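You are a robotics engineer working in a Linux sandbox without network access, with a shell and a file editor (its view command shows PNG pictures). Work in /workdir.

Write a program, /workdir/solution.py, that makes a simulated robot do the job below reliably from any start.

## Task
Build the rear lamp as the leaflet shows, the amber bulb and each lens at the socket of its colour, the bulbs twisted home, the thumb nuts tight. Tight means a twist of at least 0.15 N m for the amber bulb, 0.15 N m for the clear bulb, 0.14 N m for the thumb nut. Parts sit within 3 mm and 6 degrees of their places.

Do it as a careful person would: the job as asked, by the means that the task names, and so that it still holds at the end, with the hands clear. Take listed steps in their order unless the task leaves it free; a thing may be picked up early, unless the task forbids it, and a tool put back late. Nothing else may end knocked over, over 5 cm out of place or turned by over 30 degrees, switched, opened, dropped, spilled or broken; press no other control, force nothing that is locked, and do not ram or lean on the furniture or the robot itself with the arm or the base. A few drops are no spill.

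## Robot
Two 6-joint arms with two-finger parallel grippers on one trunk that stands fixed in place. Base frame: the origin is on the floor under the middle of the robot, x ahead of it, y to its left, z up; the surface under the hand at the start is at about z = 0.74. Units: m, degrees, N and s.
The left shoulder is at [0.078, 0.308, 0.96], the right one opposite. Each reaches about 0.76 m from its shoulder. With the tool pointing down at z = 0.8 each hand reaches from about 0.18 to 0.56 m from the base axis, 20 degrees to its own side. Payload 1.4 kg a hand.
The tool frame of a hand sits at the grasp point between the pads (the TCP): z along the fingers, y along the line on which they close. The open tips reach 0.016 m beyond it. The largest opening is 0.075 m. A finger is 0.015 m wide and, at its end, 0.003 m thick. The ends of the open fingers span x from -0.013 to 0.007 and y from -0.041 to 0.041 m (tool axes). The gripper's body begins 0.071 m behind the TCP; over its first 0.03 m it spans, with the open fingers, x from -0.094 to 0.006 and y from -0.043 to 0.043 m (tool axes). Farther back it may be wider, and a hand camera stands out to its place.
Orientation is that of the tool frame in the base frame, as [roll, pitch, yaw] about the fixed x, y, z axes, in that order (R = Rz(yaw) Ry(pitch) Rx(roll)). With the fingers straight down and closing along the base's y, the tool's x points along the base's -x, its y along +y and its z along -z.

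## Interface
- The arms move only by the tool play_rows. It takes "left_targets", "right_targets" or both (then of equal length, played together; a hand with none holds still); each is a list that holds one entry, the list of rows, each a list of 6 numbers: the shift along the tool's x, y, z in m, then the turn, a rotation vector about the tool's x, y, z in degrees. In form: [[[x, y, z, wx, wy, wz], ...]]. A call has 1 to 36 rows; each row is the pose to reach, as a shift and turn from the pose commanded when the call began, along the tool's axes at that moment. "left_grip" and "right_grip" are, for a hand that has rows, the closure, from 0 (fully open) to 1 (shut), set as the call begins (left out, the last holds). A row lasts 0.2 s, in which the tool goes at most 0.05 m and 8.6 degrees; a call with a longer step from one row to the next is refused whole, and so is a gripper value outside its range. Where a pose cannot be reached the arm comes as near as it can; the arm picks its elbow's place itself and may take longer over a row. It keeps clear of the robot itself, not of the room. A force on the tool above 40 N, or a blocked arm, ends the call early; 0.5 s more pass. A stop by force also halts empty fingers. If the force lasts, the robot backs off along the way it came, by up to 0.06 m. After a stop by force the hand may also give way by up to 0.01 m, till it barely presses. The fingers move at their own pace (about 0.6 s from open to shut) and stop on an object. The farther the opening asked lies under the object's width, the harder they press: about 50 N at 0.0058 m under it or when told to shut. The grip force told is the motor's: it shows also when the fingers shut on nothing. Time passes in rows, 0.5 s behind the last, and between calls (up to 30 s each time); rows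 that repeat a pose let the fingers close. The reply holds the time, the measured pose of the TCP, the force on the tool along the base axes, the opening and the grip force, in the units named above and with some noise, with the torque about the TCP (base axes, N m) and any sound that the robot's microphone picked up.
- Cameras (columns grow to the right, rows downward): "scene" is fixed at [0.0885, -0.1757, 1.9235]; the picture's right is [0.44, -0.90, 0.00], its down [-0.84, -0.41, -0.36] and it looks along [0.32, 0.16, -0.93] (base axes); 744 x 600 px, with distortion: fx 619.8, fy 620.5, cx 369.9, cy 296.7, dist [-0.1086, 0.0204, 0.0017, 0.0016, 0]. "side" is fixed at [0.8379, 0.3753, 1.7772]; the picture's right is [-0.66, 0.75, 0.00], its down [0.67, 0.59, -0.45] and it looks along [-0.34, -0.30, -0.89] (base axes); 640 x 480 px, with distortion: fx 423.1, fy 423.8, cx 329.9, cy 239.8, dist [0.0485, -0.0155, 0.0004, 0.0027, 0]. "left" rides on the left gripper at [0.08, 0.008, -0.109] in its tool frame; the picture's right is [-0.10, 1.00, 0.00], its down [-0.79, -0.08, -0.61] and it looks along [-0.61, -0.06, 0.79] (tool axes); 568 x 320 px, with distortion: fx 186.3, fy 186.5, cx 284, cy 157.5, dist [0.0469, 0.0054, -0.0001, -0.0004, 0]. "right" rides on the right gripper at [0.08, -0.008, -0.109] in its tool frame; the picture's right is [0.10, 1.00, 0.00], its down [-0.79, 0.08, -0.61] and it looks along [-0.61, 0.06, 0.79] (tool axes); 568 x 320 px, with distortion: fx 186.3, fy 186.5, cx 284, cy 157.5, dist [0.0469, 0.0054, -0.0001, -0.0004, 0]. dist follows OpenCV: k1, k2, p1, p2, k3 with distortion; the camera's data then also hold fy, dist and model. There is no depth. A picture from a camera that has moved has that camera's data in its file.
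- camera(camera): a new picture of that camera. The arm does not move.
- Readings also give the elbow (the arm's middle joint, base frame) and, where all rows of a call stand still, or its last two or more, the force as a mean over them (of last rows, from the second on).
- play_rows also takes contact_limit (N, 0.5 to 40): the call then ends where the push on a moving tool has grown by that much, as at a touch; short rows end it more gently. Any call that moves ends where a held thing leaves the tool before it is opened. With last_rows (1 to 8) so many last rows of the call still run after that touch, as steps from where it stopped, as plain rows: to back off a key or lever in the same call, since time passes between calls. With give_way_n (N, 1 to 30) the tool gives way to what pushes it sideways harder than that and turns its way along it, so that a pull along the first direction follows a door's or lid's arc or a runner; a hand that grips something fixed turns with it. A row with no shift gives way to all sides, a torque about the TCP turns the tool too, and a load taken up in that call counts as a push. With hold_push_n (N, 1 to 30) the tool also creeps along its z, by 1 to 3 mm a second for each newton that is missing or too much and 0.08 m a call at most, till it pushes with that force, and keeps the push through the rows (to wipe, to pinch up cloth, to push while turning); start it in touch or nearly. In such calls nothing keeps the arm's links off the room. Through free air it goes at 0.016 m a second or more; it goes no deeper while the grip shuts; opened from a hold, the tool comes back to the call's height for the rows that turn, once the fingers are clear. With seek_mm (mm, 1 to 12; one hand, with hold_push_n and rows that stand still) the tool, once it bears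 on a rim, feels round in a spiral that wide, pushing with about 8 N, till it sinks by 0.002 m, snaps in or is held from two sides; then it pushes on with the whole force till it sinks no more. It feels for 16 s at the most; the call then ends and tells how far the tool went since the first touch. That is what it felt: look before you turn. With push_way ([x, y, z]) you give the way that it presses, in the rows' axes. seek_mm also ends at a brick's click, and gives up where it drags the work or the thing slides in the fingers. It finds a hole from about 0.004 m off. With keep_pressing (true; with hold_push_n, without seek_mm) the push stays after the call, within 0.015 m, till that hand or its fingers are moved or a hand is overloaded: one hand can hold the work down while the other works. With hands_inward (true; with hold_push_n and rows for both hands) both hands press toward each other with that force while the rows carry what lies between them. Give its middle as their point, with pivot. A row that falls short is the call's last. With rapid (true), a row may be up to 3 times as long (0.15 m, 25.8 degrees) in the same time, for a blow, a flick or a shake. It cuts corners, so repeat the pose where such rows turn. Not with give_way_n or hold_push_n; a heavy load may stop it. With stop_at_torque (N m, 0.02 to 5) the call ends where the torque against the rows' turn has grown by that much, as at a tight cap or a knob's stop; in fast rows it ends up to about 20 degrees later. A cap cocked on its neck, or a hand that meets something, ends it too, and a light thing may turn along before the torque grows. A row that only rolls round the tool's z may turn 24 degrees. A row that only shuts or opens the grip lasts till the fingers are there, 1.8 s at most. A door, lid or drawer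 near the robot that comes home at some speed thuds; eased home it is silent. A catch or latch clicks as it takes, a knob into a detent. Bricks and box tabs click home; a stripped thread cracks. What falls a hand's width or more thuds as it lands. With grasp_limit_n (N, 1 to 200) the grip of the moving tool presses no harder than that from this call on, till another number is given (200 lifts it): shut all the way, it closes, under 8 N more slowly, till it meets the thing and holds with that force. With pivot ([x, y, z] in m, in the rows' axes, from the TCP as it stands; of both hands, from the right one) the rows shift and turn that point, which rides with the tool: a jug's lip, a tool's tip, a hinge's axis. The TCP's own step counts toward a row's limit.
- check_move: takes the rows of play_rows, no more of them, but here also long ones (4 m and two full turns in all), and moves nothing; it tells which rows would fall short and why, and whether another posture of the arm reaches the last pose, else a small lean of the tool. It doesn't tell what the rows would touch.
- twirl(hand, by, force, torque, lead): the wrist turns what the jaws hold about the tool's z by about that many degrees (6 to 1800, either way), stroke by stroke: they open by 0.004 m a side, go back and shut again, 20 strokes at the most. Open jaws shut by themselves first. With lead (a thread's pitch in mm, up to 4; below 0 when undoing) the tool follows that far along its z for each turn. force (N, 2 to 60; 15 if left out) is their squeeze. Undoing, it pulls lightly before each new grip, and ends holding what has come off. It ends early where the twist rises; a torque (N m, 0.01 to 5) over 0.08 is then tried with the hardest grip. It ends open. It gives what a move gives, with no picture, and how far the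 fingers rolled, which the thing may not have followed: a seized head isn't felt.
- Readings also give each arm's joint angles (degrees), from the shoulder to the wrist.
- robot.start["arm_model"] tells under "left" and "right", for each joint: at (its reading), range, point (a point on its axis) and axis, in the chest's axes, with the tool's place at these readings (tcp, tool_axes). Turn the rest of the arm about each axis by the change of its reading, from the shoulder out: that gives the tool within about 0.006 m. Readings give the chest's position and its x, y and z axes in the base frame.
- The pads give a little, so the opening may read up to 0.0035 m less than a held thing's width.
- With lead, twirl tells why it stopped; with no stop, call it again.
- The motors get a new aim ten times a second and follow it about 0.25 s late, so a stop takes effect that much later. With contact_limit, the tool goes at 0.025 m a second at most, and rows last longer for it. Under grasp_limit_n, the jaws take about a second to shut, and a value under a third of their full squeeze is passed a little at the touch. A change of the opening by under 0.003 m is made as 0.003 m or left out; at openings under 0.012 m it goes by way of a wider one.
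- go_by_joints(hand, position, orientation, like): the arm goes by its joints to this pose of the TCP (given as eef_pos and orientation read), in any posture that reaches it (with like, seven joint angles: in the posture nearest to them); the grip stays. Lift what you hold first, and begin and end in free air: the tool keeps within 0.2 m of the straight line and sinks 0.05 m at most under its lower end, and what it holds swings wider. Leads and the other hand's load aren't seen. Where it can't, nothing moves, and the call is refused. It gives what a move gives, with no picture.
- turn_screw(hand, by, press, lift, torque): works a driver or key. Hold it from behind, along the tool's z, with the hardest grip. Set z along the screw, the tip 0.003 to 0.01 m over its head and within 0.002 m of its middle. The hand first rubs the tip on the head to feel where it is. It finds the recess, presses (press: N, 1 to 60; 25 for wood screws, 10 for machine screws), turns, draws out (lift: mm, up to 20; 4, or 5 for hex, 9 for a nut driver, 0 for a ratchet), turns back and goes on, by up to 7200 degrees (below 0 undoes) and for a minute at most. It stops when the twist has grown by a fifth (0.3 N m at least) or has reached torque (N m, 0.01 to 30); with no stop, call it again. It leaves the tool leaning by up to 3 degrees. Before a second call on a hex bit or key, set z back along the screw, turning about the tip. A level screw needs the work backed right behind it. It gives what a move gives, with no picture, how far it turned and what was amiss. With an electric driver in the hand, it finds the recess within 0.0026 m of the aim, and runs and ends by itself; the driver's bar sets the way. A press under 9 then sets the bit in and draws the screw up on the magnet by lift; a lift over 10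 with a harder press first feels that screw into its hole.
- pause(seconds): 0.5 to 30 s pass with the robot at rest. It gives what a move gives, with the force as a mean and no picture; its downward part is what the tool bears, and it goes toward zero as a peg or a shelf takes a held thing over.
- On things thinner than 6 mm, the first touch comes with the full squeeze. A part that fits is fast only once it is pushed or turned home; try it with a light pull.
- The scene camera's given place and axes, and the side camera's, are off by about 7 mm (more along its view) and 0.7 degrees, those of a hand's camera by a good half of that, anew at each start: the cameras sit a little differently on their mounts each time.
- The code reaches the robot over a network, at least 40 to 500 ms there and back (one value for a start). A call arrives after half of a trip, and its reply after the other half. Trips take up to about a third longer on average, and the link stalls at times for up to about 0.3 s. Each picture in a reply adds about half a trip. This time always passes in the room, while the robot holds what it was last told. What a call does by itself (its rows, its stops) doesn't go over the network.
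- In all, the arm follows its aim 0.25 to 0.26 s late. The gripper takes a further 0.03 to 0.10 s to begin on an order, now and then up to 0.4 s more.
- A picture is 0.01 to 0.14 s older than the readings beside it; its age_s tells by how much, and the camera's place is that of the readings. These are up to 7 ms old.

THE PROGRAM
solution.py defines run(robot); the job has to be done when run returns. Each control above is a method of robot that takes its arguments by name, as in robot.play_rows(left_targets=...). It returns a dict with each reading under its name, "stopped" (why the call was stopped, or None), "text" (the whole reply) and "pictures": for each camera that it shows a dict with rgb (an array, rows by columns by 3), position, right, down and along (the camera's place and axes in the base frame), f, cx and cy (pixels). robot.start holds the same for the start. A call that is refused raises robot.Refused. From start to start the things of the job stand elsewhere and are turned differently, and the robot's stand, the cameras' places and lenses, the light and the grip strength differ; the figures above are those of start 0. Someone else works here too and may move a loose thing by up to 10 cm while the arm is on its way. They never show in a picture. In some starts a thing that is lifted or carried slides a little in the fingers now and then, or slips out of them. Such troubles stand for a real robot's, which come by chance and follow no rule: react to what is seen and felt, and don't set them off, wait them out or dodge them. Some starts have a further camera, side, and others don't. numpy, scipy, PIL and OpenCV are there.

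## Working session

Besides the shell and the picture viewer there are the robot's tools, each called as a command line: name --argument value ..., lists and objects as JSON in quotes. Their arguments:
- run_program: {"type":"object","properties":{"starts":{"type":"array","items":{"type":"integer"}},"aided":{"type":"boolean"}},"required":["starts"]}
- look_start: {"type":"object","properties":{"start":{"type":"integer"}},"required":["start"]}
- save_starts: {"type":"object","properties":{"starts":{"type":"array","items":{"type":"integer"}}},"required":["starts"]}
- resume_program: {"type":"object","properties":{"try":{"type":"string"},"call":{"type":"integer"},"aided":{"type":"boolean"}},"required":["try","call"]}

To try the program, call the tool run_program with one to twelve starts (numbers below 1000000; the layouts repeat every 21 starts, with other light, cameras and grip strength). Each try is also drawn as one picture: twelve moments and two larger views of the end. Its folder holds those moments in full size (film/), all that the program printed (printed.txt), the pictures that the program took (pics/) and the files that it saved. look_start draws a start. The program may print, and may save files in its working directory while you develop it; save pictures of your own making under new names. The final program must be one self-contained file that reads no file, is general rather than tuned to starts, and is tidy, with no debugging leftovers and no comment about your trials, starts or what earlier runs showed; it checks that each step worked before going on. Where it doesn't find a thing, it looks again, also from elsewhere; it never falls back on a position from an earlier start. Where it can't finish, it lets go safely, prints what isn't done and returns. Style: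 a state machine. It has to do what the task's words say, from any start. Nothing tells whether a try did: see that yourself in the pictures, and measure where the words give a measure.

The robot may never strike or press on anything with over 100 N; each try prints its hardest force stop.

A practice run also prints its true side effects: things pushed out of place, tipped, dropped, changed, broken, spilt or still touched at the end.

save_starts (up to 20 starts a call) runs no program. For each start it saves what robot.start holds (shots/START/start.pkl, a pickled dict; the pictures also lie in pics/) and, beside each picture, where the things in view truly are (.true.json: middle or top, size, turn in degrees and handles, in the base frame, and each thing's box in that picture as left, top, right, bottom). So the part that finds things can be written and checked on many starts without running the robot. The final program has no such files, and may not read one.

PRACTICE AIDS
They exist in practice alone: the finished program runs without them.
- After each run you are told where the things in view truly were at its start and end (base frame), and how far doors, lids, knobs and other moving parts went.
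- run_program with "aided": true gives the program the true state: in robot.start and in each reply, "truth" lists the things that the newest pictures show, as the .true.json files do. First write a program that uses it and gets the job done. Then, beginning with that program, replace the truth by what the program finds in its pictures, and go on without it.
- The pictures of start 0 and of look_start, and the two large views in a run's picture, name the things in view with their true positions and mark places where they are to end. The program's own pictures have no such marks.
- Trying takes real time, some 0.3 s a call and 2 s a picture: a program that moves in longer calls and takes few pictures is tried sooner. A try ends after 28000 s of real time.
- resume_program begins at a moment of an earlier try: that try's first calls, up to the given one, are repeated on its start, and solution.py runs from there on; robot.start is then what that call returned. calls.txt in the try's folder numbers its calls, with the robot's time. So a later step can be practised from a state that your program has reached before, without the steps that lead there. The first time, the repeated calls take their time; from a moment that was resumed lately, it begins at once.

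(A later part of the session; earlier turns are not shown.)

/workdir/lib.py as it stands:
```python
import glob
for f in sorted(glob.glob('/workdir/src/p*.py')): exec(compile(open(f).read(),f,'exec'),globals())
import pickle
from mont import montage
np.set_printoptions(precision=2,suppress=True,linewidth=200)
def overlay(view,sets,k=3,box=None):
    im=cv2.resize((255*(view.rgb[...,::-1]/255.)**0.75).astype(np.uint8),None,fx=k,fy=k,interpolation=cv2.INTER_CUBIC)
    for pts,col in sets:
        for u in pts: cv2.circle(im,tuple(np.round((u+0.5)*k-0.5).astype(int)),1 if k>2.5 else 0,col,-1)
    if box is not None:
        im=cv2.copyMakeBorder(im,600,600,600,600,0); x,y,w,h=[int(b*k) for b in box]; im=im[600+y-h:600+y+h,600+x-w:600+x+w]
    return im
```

View /workdir/start0/pics/000_scene.png

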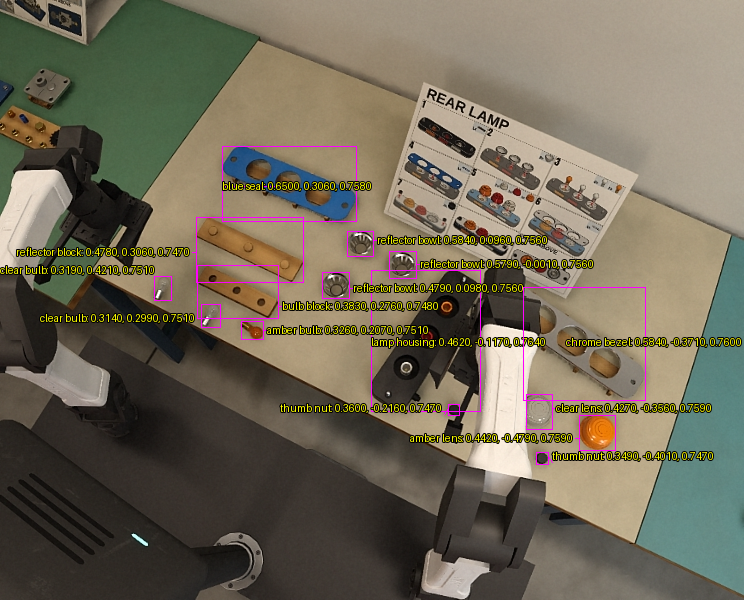

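```bash
cd /workdir; cat tab.py; python3 tab.py | head -80; cat solution.py; cat kin.py; cat mont.py; ls v | head -100
```

```text
import json,glob,pickle,sys
def truth(s):
    T={}
    for f in sorted(glob.glob(f'shots/{s}/pics/*.true.json')):
        for t in json.load(open(f))['things']:
            T[(t['name'],tuple(t['centre']))]=t
    return sorted(T.values(),key=lambda t:t['name'])
if __name__=='__main__':
  for s in range(21):
    d=pickle.load(open(f'shots/{s}/start.pkl','rb'))
    print('START',s,list(d['pictures']), d['pictures']['scene']['position'], round(d['pictures']['scene']['f']), d['pictures']['scene']['rgb'].shape, 'L',d['left_eef_pos'],'R',d['right_eef_pos'], d['chest position'])
    print('  ',' | '.join(f"{t['name'].replace('reflector','refl').replace('thumb ','').replace('lamp ','')} {t['centre'][0]:.2f},{t['centre'][1]:.2f},{t['centre'][2]:.3f} {t['yaw']:.0f}"+(f" t{t['tilt']}" if t['tilt'] else '') for t in truth(s)))
START 0 ['scene', 'right', 'left', 'side'] [ 0.0885 -0.1757  1.9235] 620 (600, 744, 3) L [0.2899, 0.4234, 0.9676] R [0.3354, -0.2067, 0.9639] [0.0, -0.0003, 0.96]
   amber bulb 0.33,0.21,0.751 19 t82 | amber lens 0.44,-0.48,0.759 168 | blue seal 0.65,0.31,0.758 -89 | bulb block 0.38,0.28,0.748 -90 | chrome bezel 0.58,-0.37,0.760 -100 | clear bulb 0.31,0.30,0.751 114 t82 | clear bulb 0.32,0.42,0.751 124 t82 | clear lens 0.43,-0.36,0.759 -78 | housing 0.46,-0.12,0.764 173 | red lens 0.44,-0.24,0.759 2 | refl block 0.48,0.31,0.747 -90 | refl bowl 0.48,0.10,0.756 -64 | refl bowl 0.58,0.10,0.756 13 | refl bowl 0.58,-0.00,0.756 -159 | nut 0.36,-0.22,0.747 -160 | nut 0.35,-0.40,0.747 122
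START 1 ['scene', 'right', 'left', 'side'] [0.135  0.1823 2.2319] 662 (600, 744, 3) L [0.3459, 0.1927, 0.9649] R [0.274, -0.4527, 0.9606] [0.0001, -0.0, 0.96]
   amber bulb 0.49,0.29,0.769 -94 | amber lens 0.54,-0.47,0.759 -112 | blue seal 0.74,0.27,0.758 -112 | bulb block 0.49,0.29,0.748 -94 | chrome bezel 0.69,-0.39,0.760 -90 | clear bulb 0.39,0.13,0.750 -118 t77 | clear bulb 0.46,0.42,0.751 -103 t82 | clear lens 0.52,-0.35,0.759 77 | housing 0.60,-0.01,0.764 -4 | red lens 0.46,-0.12,0.759 -96 | refl block 0.59,0.31,0.747 -90 | refl bowl 0.57,0.28,0.764 6 | refl bowl 0.69,0.49,0.756 -129 | refl bowl 0.51,0.11,0.756 148 | nut 0.54,-0.20,0.747 121 | nut 0.44,-0.19,0.747 -7
START 2 ['scene', 'right', 'left', 'side'] [ 0.187  -0.0736  1.932 ] 559 (600, 744, 3) L [0.2744, 0.4427, 0.9621] R [0.2478, -0.4799, 0.9609] [0.0, -0.0001, 0.9598]
   amber bulb 0.50,0.27,0.769 -85 | amber lens 0.54,-0.54,0.759 -12 | blue seal 0.73,0.32,0.758 -63 | bulb block 0.50,0.27,0.748 -85 | chrome bezel 0.70,-0.33,0.760 -97 | clear bulb 0.44,0.25,0.751 -111 t82 | clear bulb 0.47,0.47,0.751 114 t82 | clear lens 0.58,-0.35,0.759 -95 | housing 0.59,-0.05,0.764 -25 | red lens 0.58,-0.20,0.759 -90 | refl block 0.58,0.31,0.747 -90 | refl bowl 0.42,0.38,0.756 -1 | refl bowl 0.51,0.12,0.756 -58 | refl bowl 0.71,0.10,0.756 1 | nut 0.46,-0.23,0.747 -34 | nut 0.41,-0.32,0.747 -170
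START 3 ['scene', 'right', 'left', 'side'] [ 0.0328 -0.0502  2.2975] 728 (600, 744, 3) L [0.2828, 0.4264, 0.9609] R [0.3123, -0.2411, 0.9635] [-0.0001, 0.0, 0.9601]
   amber bulb 0.27,0.22,0.751 36 t82 | amber lens 0.39,-0.56,0.759 -40 | blue seal 0.57,0.30,0.758 -93 | bulb block 0.33,0.23,0.748 -90 | chrome bezel 0.56,-0.37,0.760 -93 | clear bulb 0.33,0.06,0.751 -77 t82 | clear bulb 0.33,0.28,0.769 -90 | clear lens 0.44,-0.42,0.759 -81 | housing 0.40,-0.06,0.764 13 | red lens 0.45,-0.26,0.759 -87 | refl block 0.44,0.30,0.747 -85 | refl bowl 0.33,0.40,0.756 -174 | refl bowl 0.46,0.11,0.756 65 | refl bowl 0.44,0.30,0.764 -142 | nut 0.43,-0.16,0.747 -153 | nut 0.33,-0.22,0.747 174
START 4 ['scene', 'right', 'left', 'side'] [ 0.146  -0.3006  2.241 ] 691 (600, 744, 3) L [0.2888, 0.4263, 1.0148] R [0.3206, -0.2298, 0.9627] [-0.0, -0.0001, 0.96]
   amber bulb 0.42,0.10,0.751 -74 t82 | amber lens 0.54,-0.59,0.759 104 | blue seal 0.67,0.23,0.758 -88 | bulb block 0.48,0.18,0.748 -90 | chrome bezel 0.71,-0.49,0.760 -107 | clear bulb 0.43,0.01,0.751 123 t82 | clear bulb 0.44,0.18,0.751 15 t82 | clear lens 0.56,-0.47,0.759 -85 | housing 0.58,-0.11,0.764 -81 | red lens 0.49,-0.34,0.759 -173 | refl bowl 0.48,0.35,0.756 95 | refl bowl 0.57,0.34,0.756 -165 | refl bowl 0.44,-0.11,0.756 -40 | nut 0.42,-0.30,0.747 -116 | nut 0.43,-0.45,0.747 -42
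START 5 ['scene', 'right', 'left', 'side'] [ 0.2748 -0.1145  1.9707] 578 (600, 744, 3) L [0.2669, 0.4625, 0.9934] R [0.2594, -0.4649, 0.9613] [-0.0, -0.0001, 0.96]
   amber bulb 0.37,0.24,0.751 101 t82 | amber lens 0.46,-0.53,0.759 -139 | blue seal 0.77,0.27,0.758 -116 | bulb block 0.45,0.22,0.748 -99 | chrome bezel 0.67,-0.38,0.760 -85 | clear bulb 0.36,0.18,0.751 93 t82 | clear bulb 0.46,0.27,0.769 -99 | clear lens 0.55,-0.26,0.759 -97 | housing 0.56,-0.04,0.764 -148 | red lens 0.43,-0.28,0.759 1 | refl block 0.57,0.27,0.747 -85 | refl bowl 0.56,0.41,0.756 -112 | refl bowl 0.47,0.42,0.756 161 | refl bowl 0.59,0.16,0.764 -151 | nut 0.43,-0.36,0.747 -122 | nut 0.51,-0.36,0.747 -41
START 6 ['scene', 'right', 'left', 'side'] [ 0.2233 -0.2527  1.9101] 548 (600, 744, 3) L [0.2584, 0.4642, 0.9598] R [0.2621, -0.4596, 0.9607] [-0.0001, -0.0, 0.96]
   amber bulb 0.48,0.25,0.751 -14 t82 | amber lens 0.42,-0.46,0.759 -106 | blue seal 0.69,0.36,0.758 -78 | bulb block 0.43,0.28,0.748 -90 | chrome bezel 0.64,-0.38,0.760 -88 | clear bulb 0.38,0.12,0.751 -98 t82 | clear bulb 0.43,0.33,0.769 -90 | clear lens 0.53,-0.38,0.759 -85 | housing 0.63,-0.01,0.764 -75 | red lens 0.47,-0.20,0.759 -94 | refl block 0.55,0.34,0.747 -92 | refl bowl 0.55,0.39,0.764 -147 | refl bowl 0.45,0.47,0.756 -121 | refl bowl 0.50,-0.08,0.756 -81 | nut 0.40,-0.27,0.747 23 | nut 0.44,-0.33,0.747 -150
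START 7 ['scene', 'right', 'left', 'side'] [ 0.1841 -0.216   1.8795] 618 (600, 744, 3) L [0.2344, 0.4938, 0.9619] R [0.2844, -0.4305, 0.9606] [-0.0, -0.0, 0.9603]
   amber bulb 0.41,0.36,0.751 33 t82 | amber lens 0.63,-0.42,0.759 86 | blue seal 0.71,0.41,0.758 -95 | bulb block 0.48,0.38,0.748 -90 | chrome bezel 0.69,-0.20,0.760 -88 | clear bulb 0.42,0.28,0.751 179 t82 | clear bulb 0.41,0.47,0.751 144 t82 | clear lens 0.54,-0.28,0.759 -122 | housing 0.48,0.08,0.764 126 | red lens 0.56,-0.14,0.759 -156 | refl block 0.56,0.39,0.747 -81 | refl bowl 0.57,0.59,0.756 -68 | refl bowl 0.58,0.36,0.764 -109 | refl bowl 0.45,0.56,0.756 31 | nut 0.44,-0.13,0.747 30 | nut 0.42,-0.19,0.747 -100
START 8 ['scene', 'right', 'left', 'side'] [0.0028 0.2401 2.2364] 728 (600, 744, 3) L [0.3162, 0.1063, 0.9643] R [0.2497, -0.4752, 0.9615] [-0.0001, -0.0001, 0.9601]
   amber bulb 0.33,0.15,0.751 91 t82 | amber lens 0.46,-0.45,0.759 -179 | blue seal 0.58,0.37,0.758 -85 | bulb block 0.41,0.30,0.748 -87 | chrome bezel 0.60,-0.39,0.760 -92 | clear bulb 0.41,0.17,0.751 20 t82 | clear bulb 0.41,0.36,0.769 -87 | clear lens 0.45,-0.35,0.759 -77 | housing 0.45,-0.03,0.764 34 | red lens 0.48,-0.25,0.759 154 | refl block 0.48,0.30,0.747 -88 | refl bowl 0.70,0.28,0.756 114 | refl bowl 0.48,0.30,0.764 -88 | refl bowl 0.33,0.34,0.756 37 | nut 0.36,-0.19,0.747 123 | nut 0.35,-0.44,0.747 -50
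START 9 ['scene', 'right', 'left', 'side'] [ 0.3215 -0.0575  1.9372] 553 (600, 744, 3) L [0.2687, 0.4497, 0.9612] R [0.2558, -0.4738, 0.96] [0.0001, 0.0001, 0.96]
   amber bulb 0.42,0.34,0.751 -117 t82 | amber lens 0.48,-0.48,0.759 52 | blue seal 0.71,0.34,0.758 -96 | bulb block 0.48,0.28,0.748 -90 | chrome bezel 0.73,-0.38,0.760 -94 | clear bulb 0.46,0.12,0.751 -177 t82 | clear bulb 0.49,0.45,0.751 -49 t82 | clear lens 0.55,-0.36,0.759 -118 | housing 0.58,0.00,0.764 -93 | red lens 0.58,-0.24,0.759 -80 | refl block 0.58,0.31,0.747 -90 | refl bowl 0.59,0.50,0.756 -58 | refl bowl 0.46,0.04,0.756 105 | refl bowl 0.72,0.13,0.756 21 | nut 0.44,-0.18,0.747 118 | nut 0.44,-0.26,0.747 46
START 10 ['scene', 'right', 'left', 'side'] [ 0.2204 -0.1554  1.9277] 582 (600, 744, 3) L [0.32, 0.1004, 0.9641] R [0.3495, -0.1807, 0.9639] [-0.0001, -0.0001, 0.9601]
   amber bulb 0.32,0.11,0.751 -141 t82 | amber lens 0.39,-0.45,0.759 -86 | blue seal 0.60,0.24,0.758 -103 | bulb block 0.38,0.18,0.748 -90 | chrome bezel 0.57,-0.46,0.760 -91 | clear bulb 0.43,-0.11,0.751 -78 t82 | clear bulb 0.34,0.20,0.751 -95 t81 | clear lens 0.48,-0.44,0.759 -90 | housing 0.58,-0.12,0.764 -102 | red lens 0.47,-0.34,0.759 -86 | refl block 0.47,0.21,0.747 -92 | refl bowl 0.48,0.17,0.764 1 | refl bowl 0.47,0.41,0.756 -147 | refl bowl 0.35,-0.17,0.756 -147 | nut 0.44,-0.20,0.747 -151 | nut 0.36,-0.52,0.747 -124
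START 11 ['scene', 'right', 'left', 'side'] [ 0.0401 -0.0289  2.222 ] 728 (600, 744, 3) L [0.2511, 0.4778, 0.9606] R [0.2734, -0.4476, 0.9615] [0.0, 0.0001, 0.96]
   amber bulb 0.41,0.31,0.751 64 t82 | amber lens 0.57,-0.36,0.759 -87 | blue seal 0.70,0.44,0.758 -93 | bulb block 0.48,0.38,0.748 -90 | chrome bezel 0.67,-0.28,0.760 -91 | clear bulb 0.53,0.18,0.751 -57 t82 | clear bulb 0.42,0.43,0.751 25 t82 | clear lens 0.56,-0.26,0.759 93 | housing 0.58,0.06,0.764 9 | red lens 0.53,-0.11,0.759 121 | refl block 0.58,0.35,0.747 -99 | refl bowl 0.55,0.42,0.760 -104 t18 | refl bowl 0.58,0.30,0.764 99 | refl bowl 0.51,0.60,0.756 109 | nut 0.55,-0.18,0.747 -3 | nut 0.43,-0.27,0.747 66
START 12 ['scene', 'right', 'left', 'side'] [0.2181 0.125  2.2573] 728 (600, 744, 3) L [0.2848, 0.4253, 1.0055] R [0.3486, -0.2597, 0.964] [-0.0, 0.0, 0.9601]
   amber bulb 0.42,0.23,0.751 -179 t82 | amber lens 0.55,-0.44,0.759 -135 | blue seal 0.70,0.32,0.758 -98 | bulb block 0.48,0.28,0.748 -90 | chrome bezel 0.71,-0.39,0.760 -97 | clear bulb 0.45,0.14,0.751 97 t82 | clear bulb 0.42,0.31,0.751 73 t82 | clear lens 0.47,-0.32,0.759 -89 | housing 0.61,-0.10,0.764 -173 | red lens 0.58,-0.24,0.759 -90 | refl block 0.58,0.31,0.747 -90 | refl bowl 0.45,0.50,0.756 -88 | refl bowl 0.70,0.02,0.756 -122 | refl bowl 0.54,0.10,0.756 -83 | nut 0.56,-0.31,0.747 140 | nut 0.42,-0.43,0.747 2
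START 13 ['scene', 'right', 'left', 'side'] [0.1429 0.5623 2.189 ] 628 (600, 744, 3) L [0.3117, 0.24, 0.9963] R [0.3051, -0.3851, 0.9625] [0.0, 0.0001, 0.9601]
   amber bulb 0.29,0.35,0.749 123 t75 | amber lens 0.43,-0.37,0.759 -73 | blue seal 0.59,0.44,0.758 -91 | bulb block 0.38,0.38,0.748 -90 | chrome bezel 0.67,-0.28,0.760 -111 | clear bulb 0.31,0.24,0.751 -95 t82 | clear bulb 0.32,0.43,0.751 -65 t82 | clear lens 0.46,-0.23,0.759 -86 | housing 0.51,0.17,0.764 -179 | red lens 0.46,-0.04,0.759 -63 | refl block 0.50,0.44,0.747 -91 | refl bowl 0.48,0.40,0.764 70 | refl bowl 0.39,0.56,0.756 80 | refl bowl 0.54,0.06,0.756 -5 | nut 0.36,-0.12,0.747 112 | nut 0.40,-0.29,0.747 179
START 14 ['scene', 'right', 'left', 'side'] [0.0634 0.2537 2.2779] 728 (600, 744, 3) L [0.298, 0.1543, 0.9978] R [0.2951, -0.1531, 0.9858] [0.0001, -0.0001, 0.9601]
   amber bulb 0.38,0.23,0.751 -53 t82 | amber lens 0.51,-0.51,0.759 3 | blue seal 0.70,0.35,0.758 -63 | bulb block 0.43,0.28,0.748 -90 | chrome bezel 0.67,-0.39,0.760 -87 | clear bulb 0.43,0.02,0.751 159 t82 | clear bulb 0.37,0.35,0.751 -45 t82 | clear lens 0.55,-0.35,0.759 28 | housing 0.57,-0.01,0.764 -90 | red lens 0.44,-0.12,0.759 -26 | refl block 0.53,0.30,0.747 -98 | refl bowl 0.45,0.47,0.756 128 | refl bowl 0.53,0.34,0.764 -83 | refl bowl 0.70,-0.01,0.756 -122 | nut 0.39,-0.27,0.747 120 | nut 0.45,-0.45,0.747 -158
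START 15 ['scene', 'right', 'left', 'side'] [0.2829 0.3079 1.8756] 544 (600, 744, 3) L [0.3051, 0.2511, 0.9891] R [0.2919, -0.4119, 0.9914] [0.0001, 0.0, 0.96]
   amber bulb 0.43,0.38,0.769 -90 | amber lens 0.48,-0.36,0.759 -118 | blue seal 0.67,0.39,0.758 -102 | bulb block 0.43,0.38,0.748 -90 | chrome bezel 0.67,-0.20,0.760 -94 | clear bulb 0.37,0.37,0.751 -29 t82 | clear bulb 0.38,0.45,0.751 48 t82 | clear lens 0.54,-0.25,0.759 165 | housing 0.46,0.11,0.764 117 | red lens 0.48,-0.13,0.759 -121 | refl block 0.54,0.44,0.747 -95 | refl bowl 0.51,0.58,0.760 -85 t62 | refl bowl 0.49,0.44,0.760 -107 t62 | refl bowl 0.66,0.04,0.756 -123 | nut 0.40,-0.11,0.747 -129 | nut 0.38,-0.16,0.747 89
START 16 ['scene', 'right', 'left', 'side'] [ 0.3514 -0.0047  1.9304] 551 (600, 744, 3) L [0.2741, 0.4434, 0.9596] R [0.2488, -0.4846, 0.9611] [0.0002, 0.0001, 0.9601]
   amber bulb 0.49,0.25,0.769 -92 | amber lens 0.51,-0.44,0.759 21 | blue seal 0.67,0.33,0.758 -92 | bulb block 0.49,0.25,0.748 -92 | chrome bezel 0.70,-0.39,0.760 -96 | clear bulb 0.42,0.18,0.751 140 t82 | clear bulb 0.42,0.30,0.751 139 t82 | clear lens 0.55,-0.34,0.759 -94 | housing 0.64,-0.00,0.764 -91 | red lens 0.56,-0.25,0.759 -4 | refl block 0.58,0.31,0.747 -90 | refl bowl 0.49,0.41,0.756 115 | refl bowl 0.47,-0.06,0.756 65 | refl bowl 0.49,0.10,0.756 -169 | nut 0.55,-0.15,0.747 -106 | nut 0.49,-0.25,0.747 125
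START 17 ['scene', 'right', 'left', 'side'] [0.2    0.1803 1.9267] 570 (600, 744, 3) L [0.2885, 0.4248, 0.9886] R [0.3461, -0.1876, 0.9638] [0.0, 0.0001, 0.96]
   amber bulb 0.33,0.22,0.751 -80 t82 | amber lens 0.40,-0.54,0.759 -75 | blue seal 0.59,0.32,0.758 -84 | bulb block 0.38,0.28,0.748 -90 | chrome bezel 0.59,-0.37,0.760 -99 | clear bulb 0.54,0.09,0.751 -53 t82 | clear bulb 0.34,0.33,0.751 98 t82 | clear lens 0.41,-0.41,0.759 69 | housing 0.49,-0.07,0.764 30 | red lens 0.44,-0.24,0.759 -78 | refl block 0.49,0.32,0.747 -91 | refl bowl 0.40,0.44,0.756 170 | refl bowl 0.62,0.11,0.756 37 | refl bowl 0.48,0.27,0.764 -121 | nut 0.36,-0.27,0.747 169 | nut 0.32,-0.27,0.747 -57
START 18 ['scene', 'right', 'left', 'side'] [0.2497 0.1873 1.9385] 500 (600, 744, 3) L [0.21, 0.5108, 1.0086] R [0.3, -0.4014, 0.9965] [0.0001, 0.0001, 0.96]
   amber bulb 0.38,0.44,0.751 -55 t82 | amber lens 0.45,-0.35,0.759 157 | blue seal 0.67,0.44,0.758 -92 | bulb block 0.43,0.38,0.748 -90 | chrome bezel 0.68,-0.28,0.760 -76 | clear bulb 0.39,0.34,0.751 91 t82 | clear bulb 0.38,0.52,0.751 117 t82 | clear lens 0.54,-0.25,0.759 -92 | housing 0.58,0.08,0.764 -125 | red lens 0.52,-0.15,0.759 -74 | refl bowl 0.56,0.44,0.764 59 | refl bowl 0.56,0.61,0.756 121 | refl bowl 0.57,0.32,0.764 9 | spark plug carton 0.46,-0.74,0.751 -86 | nut 0.43,-0.10,0.747 -102 | nut 0.40,-0.15,0.747 28
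START 19 ['scene', 'right', 'left', 'side'] [ 0.1267 -0.1262  1.9107] 559 (600, 744, 3) L [0.269, 0.4504, 0.9615] R [0.2542, -0.4736, 0.9601] [0.0, -0.0001, 0.96]
   amber bulb 0.45,0.09,0.751 -75 t82 | amber lens 0.55,-0.53,0.759 31 | blue seal 0.71,0.37,0.758 -85 | bulb block 0.48,0.28,0.748 -90 | chrome bezel 0.70,-0.38,0.760 -91 | clear bulb 0.60,0.16,0.751 28 t82 | clear bulb 0.43,0.36,0.751 -39 t82 | clear lens 0.56,-0.36,0.759 -25 | housing 0.69,0.00,0.764 -91 | red lens 0.56,-0.24,0.759 -61 | refl block 0.59,0.35,0.747 -91 | refl bowl 0.48,0.44,0.756 155 | refl bowl 0.59,0.26,0.764 -118 | refl bowl 0.48,-0.01,0.756 -21 | nut 0.48,-0.17,0.747 -81 | nut 0.48,-0.37,0.747 11
START 20 ['scene', 'right', 'left', 'side'] [ 0.256  -0.3291  1.8692] 569 (600, 744, 3) L [0.2843, 0.4328, 0.9813] R [0.3344, -0.2077, 0.9637] [-0.0, 0.0001, 0.9598]
   amber bulb 0.43,0.24,0.751 82 t82 | amber lens 0.53,-0.49,0.759 176 | blue seal 0.68,0.32,0.758 -92 | bulb block 0.48,0.28,0.748 -90 | chrome bezel 0.69,-0.31,0.760 -85 | clear bulb 0.41,0.15,0.751 -180 t82 | clear bulb 0.51,0.42,0.751 -131 t82 | clear lens 0.52,-0.37,0.759 -9 | housing 0.47,-0.04,0.764 -88 | red lens 0.58,-0.18,0.759 3 | refl block 0.58,0.31,0.747 -90 | refl bowl 0.71,0.01,0.756 -91 | refl bowl 0.59,0.10,0.756 7 | refl bowl 0.63,-0.07,0.756 -108 | nut 0.50,-0.29,0.747 -81 | nut 0.45,-0.34,0.747 154
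import sys; sys.path.insert(0,'/workdir')
from kin import *
import pickle,time
def run(robot):
    log=[]
    def go(h,T):
        return robot.go_by_joints(hand=h,position=list(T[:3,3]),orientation=list(Ro.from_matrix(T[:3,:3]).as_euler('xyz',degrees=True)))
    def shot(c,tag):
        r=robot.pause(seconds=0.5); log.append((tag,r,robot.camera(camera=c)['pictures'][c]))
    def grip(h,g): return robot.play_rows(**{h+'_targets':[[[0]*6]],h+'_grip':g})
    go('right',pose(tool(0),[0.40,-0.25,0.95]))
    go('right',pose(tool(0),[0.38,-0.07,0.89])); grip('right',1)
    go('left',pose(tool(-90,55,-90),[0.40,0.10,0.95]))
    go('left',pose(tool(-90,55,-90),[0.40,0.02,0.93])); shot('left','xz')
    go('left',pose(tool(-90,55,-90),[0.40,0.10,0.95]))
    go('right',pose(tool(90),[0.40,-0.12,0.89])); grip('right',0.7)
    go('left',pose(tool(-90,55,-90),[0.40,0.02,0.93])); shot('left','yz')
    pickle.dump(log,open('log.pkl','wb'))
import numpy as np
from scipy.spatial.transform import Rotation as Ro
rad=np.radians; deg=np.degrees
def rot(v): return Ro.from_rotvec(v).as_matrix()
def rotvec(R): return Ro.from_matrix(R).as_rotvec()
def Rx(a): c,s=np.cos(a),np.sin(a); return np.array([[1,0,0],[0,c,-s],[0,s,c]])
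def Ry(a): c,s=np.cos(a),np.sin(a); return np.array([[c,0,s],[0,1,0],[-s,0,c]])
def Rz(a): c,s=np.cos(a),np.sin(a); return np.array([[c,-s,0],[s,c,0],[0,0,1]])
def pose(R=np.eye(3),p=(0,0,0)):
    T=np.eye(4);T[:3,:3]=R;T[:3,3]=p;return T
def inv(T): return pose(T[:3,:3].T,-T[:3,:3].T@T[:3,3])
def ap(T,P): return np.asarray(P)@T[:3,:3].T+T[:3,3]
BASE={'left':np.array([0.06,0.3,0.96]),'right':np.array([0.06,-0.3,0.96])}
L0,L1,L2,L3,BEND=0.02,0.264,0.25224,0.074,rad(13.763)
TCP=np.array([0.044,0,0.1663])
LO=rad([-148,-88,2,-88,-88,-118]);HI=rad([148,118,175,88,88,118])
def fk(h,q,chain=False):
    R=Rz(q[0]); p1=BASE[h]+R[:,0]*L0
    p2=p1+(R@Ry(q[1]))[:,2]*L1
    p3=p2+(R@Ry(q[1]+q[2]-BEND))[:,2]*L2
    R4=R@Ry(q[1]+q[2]+q[3]); w=p3+R4[:,2]*L3
    R5=R4@Rx(q[4]); R6=R5@Rz(q[5])
    T=pose(R6,w+R6@TCP)
    if chain: return T,np.array([BASE[h],p1,p2,p3,w,w]),np.array([[0,0,1],R[:,1],R[:,1],R[:,1],R4[:,0],R5[:,2]])
    return T
def ik(h,T):
    R=T[:3,:3]; w=T[:3,3]-R@TCP-BASE[h]
    a=np.arctan2(w[1],w[0]); M=Rz(-a)@R
    q5=np.arcsin(np.clip(-M[1,2],-1,1)); s=np.arctan2(M[0,2],M[2,2])%(2*np.pi)
    q6=np.arctan2(M[1,0],M[1,1])
    x=np.hypot(w[0],w[1])-L0-L3*np.sin(s); z=w[2]-L3*np.cos(s)
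    c=(x*x+z*z-L1*L1-L2*L2)/(2*L1*L2)
    if abs(c)>1: return None
    e=np.arccos(c); q2=np.arctan2(x,z)-np.arctan2(L2*np.sin(e),L1+L2*np.cos(e))
    return np.array([a,q2,e+BEND,s-q2-e-BEND,q5,q6])
def tool(yaw,tilt=0,az=0):
    ax=np.array([np.sin(rad(az)),-np.cos(rad(az)),0])
    return rot(ax*rad(tilt))@Rz(rad(yaw))@np.diag([-1.,1,-1])
def read(r,h): return pose(Ro.from_euler('xyz',r[h+'_orientation'],degrees=True).as_matrix(),r[h+'_eef_pos'])
def joints(r,h):
    j=r[h+'_joint angles']; s=-1 if h=='left' else 1
    return rad([s*j[0],j[1],j[3],j[4],s*(j[5]-90),s*j[6]])
import cv2, numpy as np, sys
def montage(ims, cols, out):
    h=max(i.shape[0] for i in ims); w=max(i.shape[1] for i in ims)
    rows=(len(ims)+cols-1)//cols
    M=np.zeros((rows*h,cols*w,3),np.uint8)
    for k,i in enumerate(ims):
        M[(k//cols)*h:(k//cols)*h+i.shape[0],(k%cols)*w:(k%cols)*w+i.shape[1]]=i
    cv2.imwrite(out,M)
leaf.png
left_max.png
m1.png
m2.png
right_max.png
```

View /workdir/v/leaf.png

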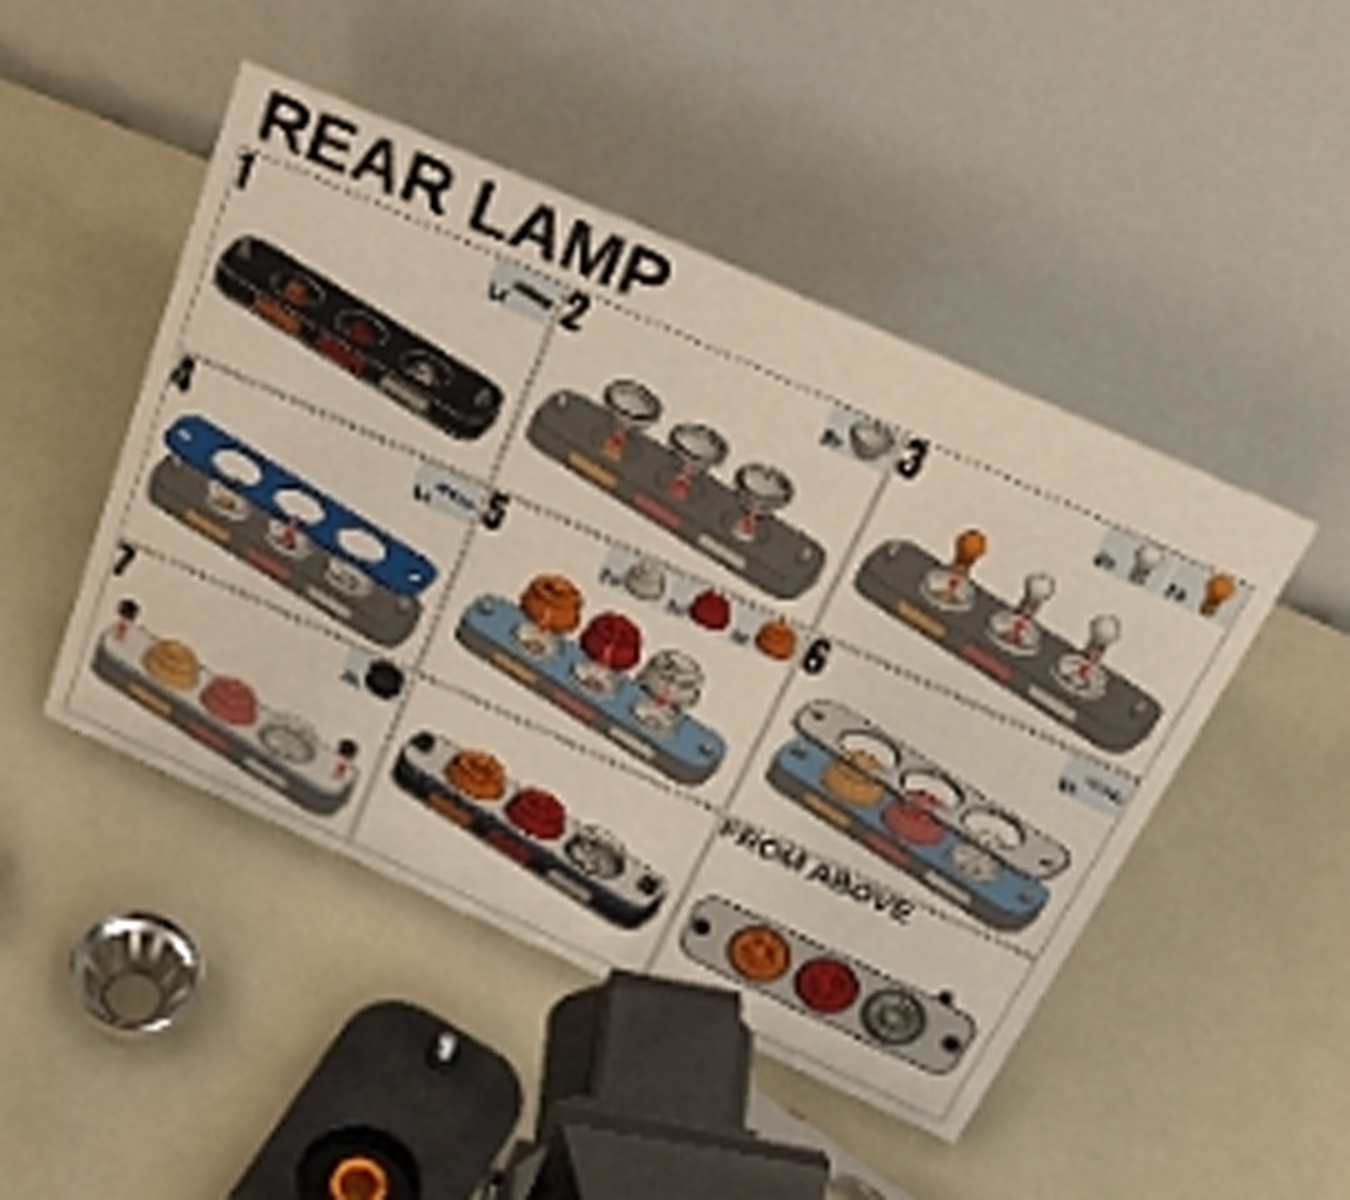

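```bash
cd /workdir; cat t4.py; echo ------; cat t11.py; ls runs; ls runs/006_start0; cat runs/006_start0/printed.txt | head -30
```

```text
from t2 import *
np.set_printoptions(precision=2,suppress=True,linewidth=200)
res=pickle.load(open('t2.pkl','rb')); D,O=pickle.load(open('t3.pkl','rb')); print({k:np.round(v*[1e3,1e3,1],1).tolist() for k,v in O.items()})
out={}
class S: pass
for run in('0','21','42'):
    for h,Cs in load('runs/005_start'+run).items():
        L=[]
        for c,T in zip(Cs,res[run,h]):
            fitcam(c,D,O,T.copy(),[5,3,2,2],(.02,.1))
            L.append(dict(T=c.T,cov=c.cov,nin=c.nin,ntot=c.ntot,q=c.q,qc=c.qc,M=c.M,h_=h))
        out[run,h]=L
pickle.dump(out,open('t4.pkl','wb'))
------
from lib import *
import t2
out=pickle.load(open('t4.pkl','rb')); V=[]
for run in('0','21','42'):
    st,L=pickle.load(open(f'runs/005_start{run}/log.pkl','rb'))
    for h in HANDS:
        for l,o in zip([l for l in L if l[0]==h],out[run,h]):
            if o['nin']>150 and o['nin']>.8*o['ntot']: V.append((l[2]['pictures'][h],o['T'],o['M']))
def lying(x,y,yaw):
    R=rot_z(rad(yaw))@rot_x(rad(82)); return pose(R,np.array([x,y,.751])-R[:,2]*.025)
TH=[Thing('housing',housing_parts(),on_bench(.4634,-.1103,rad(172.8))),Thing('seal',SEAL,on_bench(.6495,.3061,rad(-89),.017)),Thing('bezel',BEZEL,on_bench(.584,-.3714,rad(-100.7),.017)),
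 Thing('refl',REFLECTOR,on_bench(.479,.098)),Thing('refl',REFLECTOR,on_bench(.579,-.001)),Thing('lens',LENS['red'],on_bench(.444,-.245),'red'),Thing('lens',LENS['amber'],on_bench(.442,-.479),'amber'),Thing('lens',LENS['clear'],on_bench(.427,-.356),'clear'),
 Thing('nut',NUT,on_bench(.36,-.216)),Thing('bulb',BULB['amber'],lying(.326,.207,19),'amber'),Thing('bulb',BULB['clear'],lying(.314,.299,114),'clear'),Thing('bblock',BULB_BLOCK,on_bench(.3833,.2763,rad(-90))),Thing('rblock',REFLECTOR_BLOCK,on_bench(.4777,.3062,rad(-90)))]
def mk(p,T,M):
    v=View(p); v.T=T; tool=T@inv(M)
    for s in(1,-1):
        c=apply(tool,finger_corners(.075,s))
        for a,b in zip(c,c[1:]): v.blank(np.vstack([a,b]),6)
    v.blank(apply(tool,list(itertools.product((-.094,.007),(-.05,.05),(-.07,-.1)))),6)
    return v
if __name__=='__main__':
  import time,sys
  rg=np.random.default_rng(0); ims=[]
  for t in TH:
    R=[]; t0=time.time(); best=(0,)
    for p,T,M in V:
        if norm(T[:3,3]-t.middle())>(.26 if t.shape.radius<.1 else .3): continue
        v=mk(p,T,M)
        if v.shows(apply(t.T,t.cloud())).mean()<(.95 if t.shape.radius<.1 else .5): continue
        cov=spread(5,1.5,.5,3); T0=moved(t.T,rg.multivariate_normal(np.zeros(6),cov))
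        s=locate(v,t.parts,T0,cov,[x for o in TH if o is not t for x in o.placed()])
        R.append(np.r_[gap(t.T,s.T)[:3]*1e3,deg(gap(t.T,s.T)[5]),s.fit,s.length])
        if s.length>best[0]: best=(s.length,v,s)
        if len(R)>=30: break
    R=np.array(R)
    if not len(R): print(t.name,'none'); continue
    e=norm(R[:,:2]-np.median(R[:,:2],0),axis=1)
    print(t.name,len(R),np.median(R,0),'xy err p50,p90,max',np.percentile(e,[50,90,100]),'fit min',R[:,4].min().round(2),round((time.time()-t0)/len(R),2),'s')
    _,v,s=best; c=Contour(v,t.parts,s.T); m=c.at.mean(0); w=max(np.ptp(c.at,axis=0).max()*.58,20); k=190/w
    ims.append(overlay(v,[(c.at,(0,255,0))],k,(m[0],m[1],w,w)))
  montage(ims,5,'v/m1.png')
003_start0
004_start0
005_start0
005_start21
005_start42
006_start0
007_start0
calls.txt
film
film.png
log.pkl
pics
printed.txt
solution.py
```

```bash
cd /workdir; for f in t5 t6 t7 t8; do echo "--- $f"; cat $f.py; done | head -220; cat runs/005_start0/solution.py; head -20 runs/007_start0/calls.txt
```

```text
--- t5
from t2 import *
from types import SimpleNamespace as NS
np.set_printoptions(precision=2,suppress=True,linewidth=200)
out=pickle.load(open('t4.pkl','rb'))
def grav(h,q):
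    T,P,A=fk(h,q,True)
    m=[(1.0,(P[1]+P[2])/2,2),(1.0,(P[2]+P[3])/2,3),(0.4,P[3]*.3+P[4]*.7,4),(0.4,P[4],5),(0.7,ap(T,[-0.035,0,-0.08]),6)]
    return np.array([sum(np.cross(p-P[j],[0,0,-9.81*k])@A[j] for k,p,l in m if l>j) for j in range(6)])
if __name__=='__main__':
 for key,L in out.items():
    C=[NS(**l) for l in L]
    for a,c in zip([C[0]]+C,C): c.g=grav(c.h_,c.q); c.s=np.sign(c.qc-a.qc)
    C=[c for c in C if c.nin>120 and c.nin>0.75*c.ntot]
    print(key,len(C))
    for nm,feat,n in[('off',lambda c,x:0,0),('grav',lambda c,x:x*c.g,6),('dir',lambda c,x:x*c.s,6),('lin',lambda c,x:x*c.q,6),('sin',lambda c,x:x[:6]*np.sin(c.q)+x[6:]*np.cos(c.q),12),('all',lambda c,x:x[:6]*c.g+x[6:12]*c.s+x[12:]*c.q,18)]:
        r=gfit(C,feat,n); print('  ',nm,round(np.median(abs(r.fun)),2),deg(r.x[:6]),r.x[6:9]*1e3,deg(r.x[12:]))
--- t6
from t5 import *
def plot(x,y,t,w=280,h=200,yr=1.5):
    im=np.full((h,w,3),255,np.uint8); x=np.array(x);y=np.array(y)-np.median(y)
    cv2.line(im,(0,h//2),(w,h//2),(200,200,200)); cv2.rectangle(im,(0,0),(w-1,h-1),(0,0,0))
    for a,b in zip(x,y): cv2.circle(im,(int(10+(a-x.min())/(np.ptp(x)+1e-9)*(w-20)),int(h/2-b/yr*h/2)),2,(200,0,0),-1)
    cv2.putText(im,f'{t} {x.min():.1f}..{x.max():.1f}',(3,12),0,0.4,(0,0,0)); return im
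from mont import *
ims=[]
for h in BASE:
    X=[]
    for run in('0','21','42'):
        C=[NS(**l) for l in out[run,h]]
        for a,c in zip([C[0]]+C,C): c.g=grav(c.h_,c.q); c.s=np.sign(c.qc-a.qc)
        C=[c for c in C if c.nin>120 and c.nin>0.75*c.ntot]
        r=gfit(C,lambda c,x:x[:6]*c.g+x[6:12]*c.s,12); x=r.x
        print(run,h,np.median(abs(r.fun)),deg(x[:6]),x[6:9]*1e3,deg(x[12:]))
        E=[inv(fk(h,c.q+x[:6]+x[12:18]*c.g+x[18:]*c.s))@c.T@inv(c.M@se3(x[6:12])) for c in C]
        print('   tcp err',np.std([e[:3,3] for e in E],0)*1e3,deg(np.std([rotvec(e[:3,:3]) for e in E],0)), 'sig',np.median([np.sqrt(np.diag(c.cov))*[1e3,1e3,1e3,57,57,57] for c in C],0))
        for c in C:
            q=ik(h,c.T@inv(c.M@se3(x[6:12])))
            if q is not None: d=deg(q-c.q); d[3]+=d[1]+d[2]; d[2]+=d[1]; X.append((d,deg(c.q),c.g,deg(c.qc-c.q)))
    X=np.array(X)
    for k,nm in((1,'q'),(2,'g'),(3,'cmd-q')):
        for j in range(6): ims.append(plot(X[:,k,j],X[:,0,j],f'{h} j{j} {nm}'))
montage(ims,6,'v/m1.png')
--- t7
from t5 import *
def gfit2(C,feat,n,base):
    def mod(c,x):
        B=pose(p=BASE[c.h_]); b=x[12:18]*base
        return B@se3(b)@inv(B)@fk(c.h_,c.q+x[:6]+feat(c,x[18:]))
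    def f(x):
        out=[]
        for c in C:
            T=mod(c,x)@c.M@se3(x[6:12]); E=inv(T)@c.T
            out.append(np.linalg.cholesky(np.linalg.inv(c.cov+np.diag([.0003]*3+[.001]*3)**2)).T@np.r_[E[:3,3],rotvec(E[:3,:3])])
        return np.r_[np.concatenate(out),x[6:9]/.004,x[9:12]/.007,x[:6]/.1,x[12:18]/.05,x[18:]/1]
    r=least_squares(f,np.zeros(18+n),loss='cauchy',f_scale=2,x_scale=0.01); x=r.x
    E=[inv(mod(c,x))@c.T@inv(c.M@se3(x[6:12])) for c in C]
    return r,1.48*np.median(np.abs([np.r_[e[:3,3]*1e3,deg(rotvec(e[:3,:3]))] for e in E]),0)
if __name__=='__main__':
 for h in BASE:
    for run in('0','21'):
        C=[NS(**l) for l in out[run,h]]
        for a,c in zip([C[0]]+C,C): c.g=grav(c.h_,c.q); c.s=np.sign(c.qc-a.qc)
        C=[c for c in C if c.nin>120 and c.nin>0.75*c.ntot]
        for nm,feat,n,b in[('shift',lambda c,x:0,0,[1,1,1,0,0,0]),('base6',lambda c,x:0,0,[1,1,1,1,1,0]),('grav',lambda c,x:x*c.g,6,[1,1,1,0,0,0]),('g+dir',lambda c,x:x[:6]*c.g+x[6:]*c.s,12,[1,1,1,0,0,0]),('g+sg',lambda c,x:x[:6]*c.g+x[6:]*np.tanh(c.g/0.05),12,[1,1,1,0,0,0]),('g+lin',lambda c,x:x[:6]*c.g+x[6:]*c.q,12,[1,1,1,0,0,0])]:
            r,e=gfit2(C,feat,n,np.array(b)); x=r.x
            print(h,run,nm,round(np.median(abs(r.fun)),2),e,'|',deg(x[:6]),x[6:9]*1e3,x[12:15]*1e3,deg(x[15:17]),deg(x[18:]))
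--- t8
from t2 import *
from mont import *
out=pickle.load(open('t4.pkl','rb')); C=[]
for run in('0','21','42'):
    for h,Cs in load('runs/005_start'+run).items():
        for c,l in zip(Cs,out[run,h]):
            c.T=l['T']
            if l['nin']>150 and l['nin']>.8*l['ntot']: C.append(c)
def side(c,p,w=0.045,z0=-0.01,z1=0.06,res=0.00025):
    # view resampled on the upright plane through p that faces the camera
    d=np.r_[p[:2]-c.T[:2,3],0]; d/=np.linalg.norm(d); e=np.cross(d,[0,0,1])
    X,Z=np.meshgrid(np.arange(-w,w,res),np.arange(z1,z0,-res))
    uv=c.proj(np.r_[p[:2],.74]+X[...,None]*e+Z[...,None]*np.array([0,0,1])).astype(np.float32)
    im=cv2.remap(np.ascontiguousarray(c.rgb[...,::-1]),uv[...,0],uv[...,1],cv2.INTER_CUBIC)
    im=(255*(im/255.)**0.7).astype(np.uint8)
    for z in np.arange(0,z1,.01): cv2.line(im,(0,int((z1-z)/res)),(12,int((z1-z)/res)),(0,255,0)); cv2.line(im,(int(w/res)-2,int((z1-z)/res)),(int(w/res)+2,int((z1-z)/res)),(0,255,0))
    for x in np.arange(-.04,.041,.01): cv2.line(im,(int((x+w)/res),im.shape[0]-10),(int((x+w)/res),im.shape[0]),(0,255,0))
    el=deg(np.arctan2(c.T[2,3]-.76,np.linalg.norm(p[:2]-c.T[:2,3]))); cv2.putText(im,f'{el:.0f}',(20,15),0,.5,(0,0,255))
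    return im
if __name__=='__main__':
  H=opose([.4634,-.1103,172.8]); ims=[]
  for P in([[.479,.098],[.584,.096],[.579,-.001]],[[.444,-.245],[.442,-.479]],[[.427,-.356]],[[.36,-.216],[.349,-.401]],ap(H,[[.138,0,0],[-.138,0,0]])[:,:2]):
    L=[]
    for p in np.array(P):
        for c in C:
            q=np.r_[p,.76]; u=c.proj(q); v=c.T[:3,3]-q
            if ap(inv(c.T),q)[2]>0 and 40<u[0]<528 and 35<u[1]<285 and c.mask[int(u[1])-25:int(u[1])+25,int(u[0])-25:int(u[0])+25].sum()==0:
                sc=np.linalg.norm(c.proj(q+[0,0,.001])-u); L.append((sc*np.hypot(*v[:2])/np.linalg.norm(v),c,p))
    L.sort(key=lambda l:-l[0]); ims+=[side(c,p) for _,c,p in L[:12:3]]
  montage(ims,4,'v/m1.png')
import sys; sys.path.insert(0,'/workdir')
from kin import *
import pickle,time
def run(robot):
    log=[]; rng=np.random.default_rng(1)
    cmd={h:read(robot.start,h) for h in BASE}
    def goq(h,q):
        q0=ik(h,cmd[h]); n=1
        while True:
            P=[fk(h,q0+(q-q0)*i/n) for i in range(n+1)]
            if all(np.linalg.norm((inv(a)@b)[:3,3])<0.04 and np.linalg.norm(rotvec((inv(a)@b)[:3,:3]))<rad(8) for a,b in zip(P,P[1:])): break
            n+=1
        P=P[1:]
        while P:
            c=P[:36];P=P[36:]
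            r=robot.play_rows(**{h+'_targets':[[[*D[:3,3],*deg(rotvec(D[:3,:3]))] for D in [inv(cmd[h])@x for x in c]]]})
            cmd[h]=c[-1]
        return r
    def sync(h,T):
        r=robot.go_by_joints(hand=h,position=list(T[:3,3]),orientation=list(Ro.from_matrix(T[:3,:3]).as_euler('xyz',degrees=True))); cmd[h]=T
    park={'left':pose(tool(0),[0.25,0.5,0.96]),'right':pose(tool(0),[0.25,-0.5,0.96])}
    for h in BASE: sync(h,park[h])
    log.append(('scene',None,robot.camera(camera='scene'),None))
    for h in('right','left'):
        n=0
        while n<60:
            s=1 if h=='left' else -1
            p=[rng.uniform(0.35,0.62),rng.uniform(-0.45,0.0) if h=='right' else rng.uniform(-0.1,0.35),rng.uniform(0.83,0.92)]
            T=pose(tool(rng.uniform(-100,100),rng.uniform(0,40)*(rng.random()<0.7),rng.uniform(-90,90)),p)
            q=ik(h,T)
            if q is None or (q<LO+0.05).any() or (q>HI-0.05).any() or q[2]<rad(28): continue
            if ap(T,[[0.08,0,-0.11],[-0.094,0.04,-0.07],[-0.094,-0.04,-0.07]])[:,2].min()<0.86: continue
            if ap(T,[[0.08,0,-0.11],[-0.094,0.04,-0.07],[-0.094,-0.04,-0.07]])[:,0].max()>0.64: continue
            q0=ik(h,cmd[h])
            if min(fk(h,q0+(q-q0)*t)[2,3] for t in np.linspace(0,1,10))<0.825: continue
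            r=goq(h,q); n+=1
            r=robot.pause(seconds=0.5)
            log.append((h,q,robot.camera(camera=h),r))
        goq(h,ik(h,park[h]))
    pickle.dump((robot.start,log),open('log.pkl','wb'))
1 1.0 s go_by_joints
2 2.1 s go_by_joints
3 3.3 s play_rows
4 4.5 s go_by_joints
5 5.5 s go_by_joints
6 6.6 s pause
7 6.7 s camera
8 7.7 s go_by_joints
9 9.1 s go_by_joints
10 10.2 s play_rows
11 11.1 s go_by_joints
12 12.2 s pause
13 12.3 s camera
```

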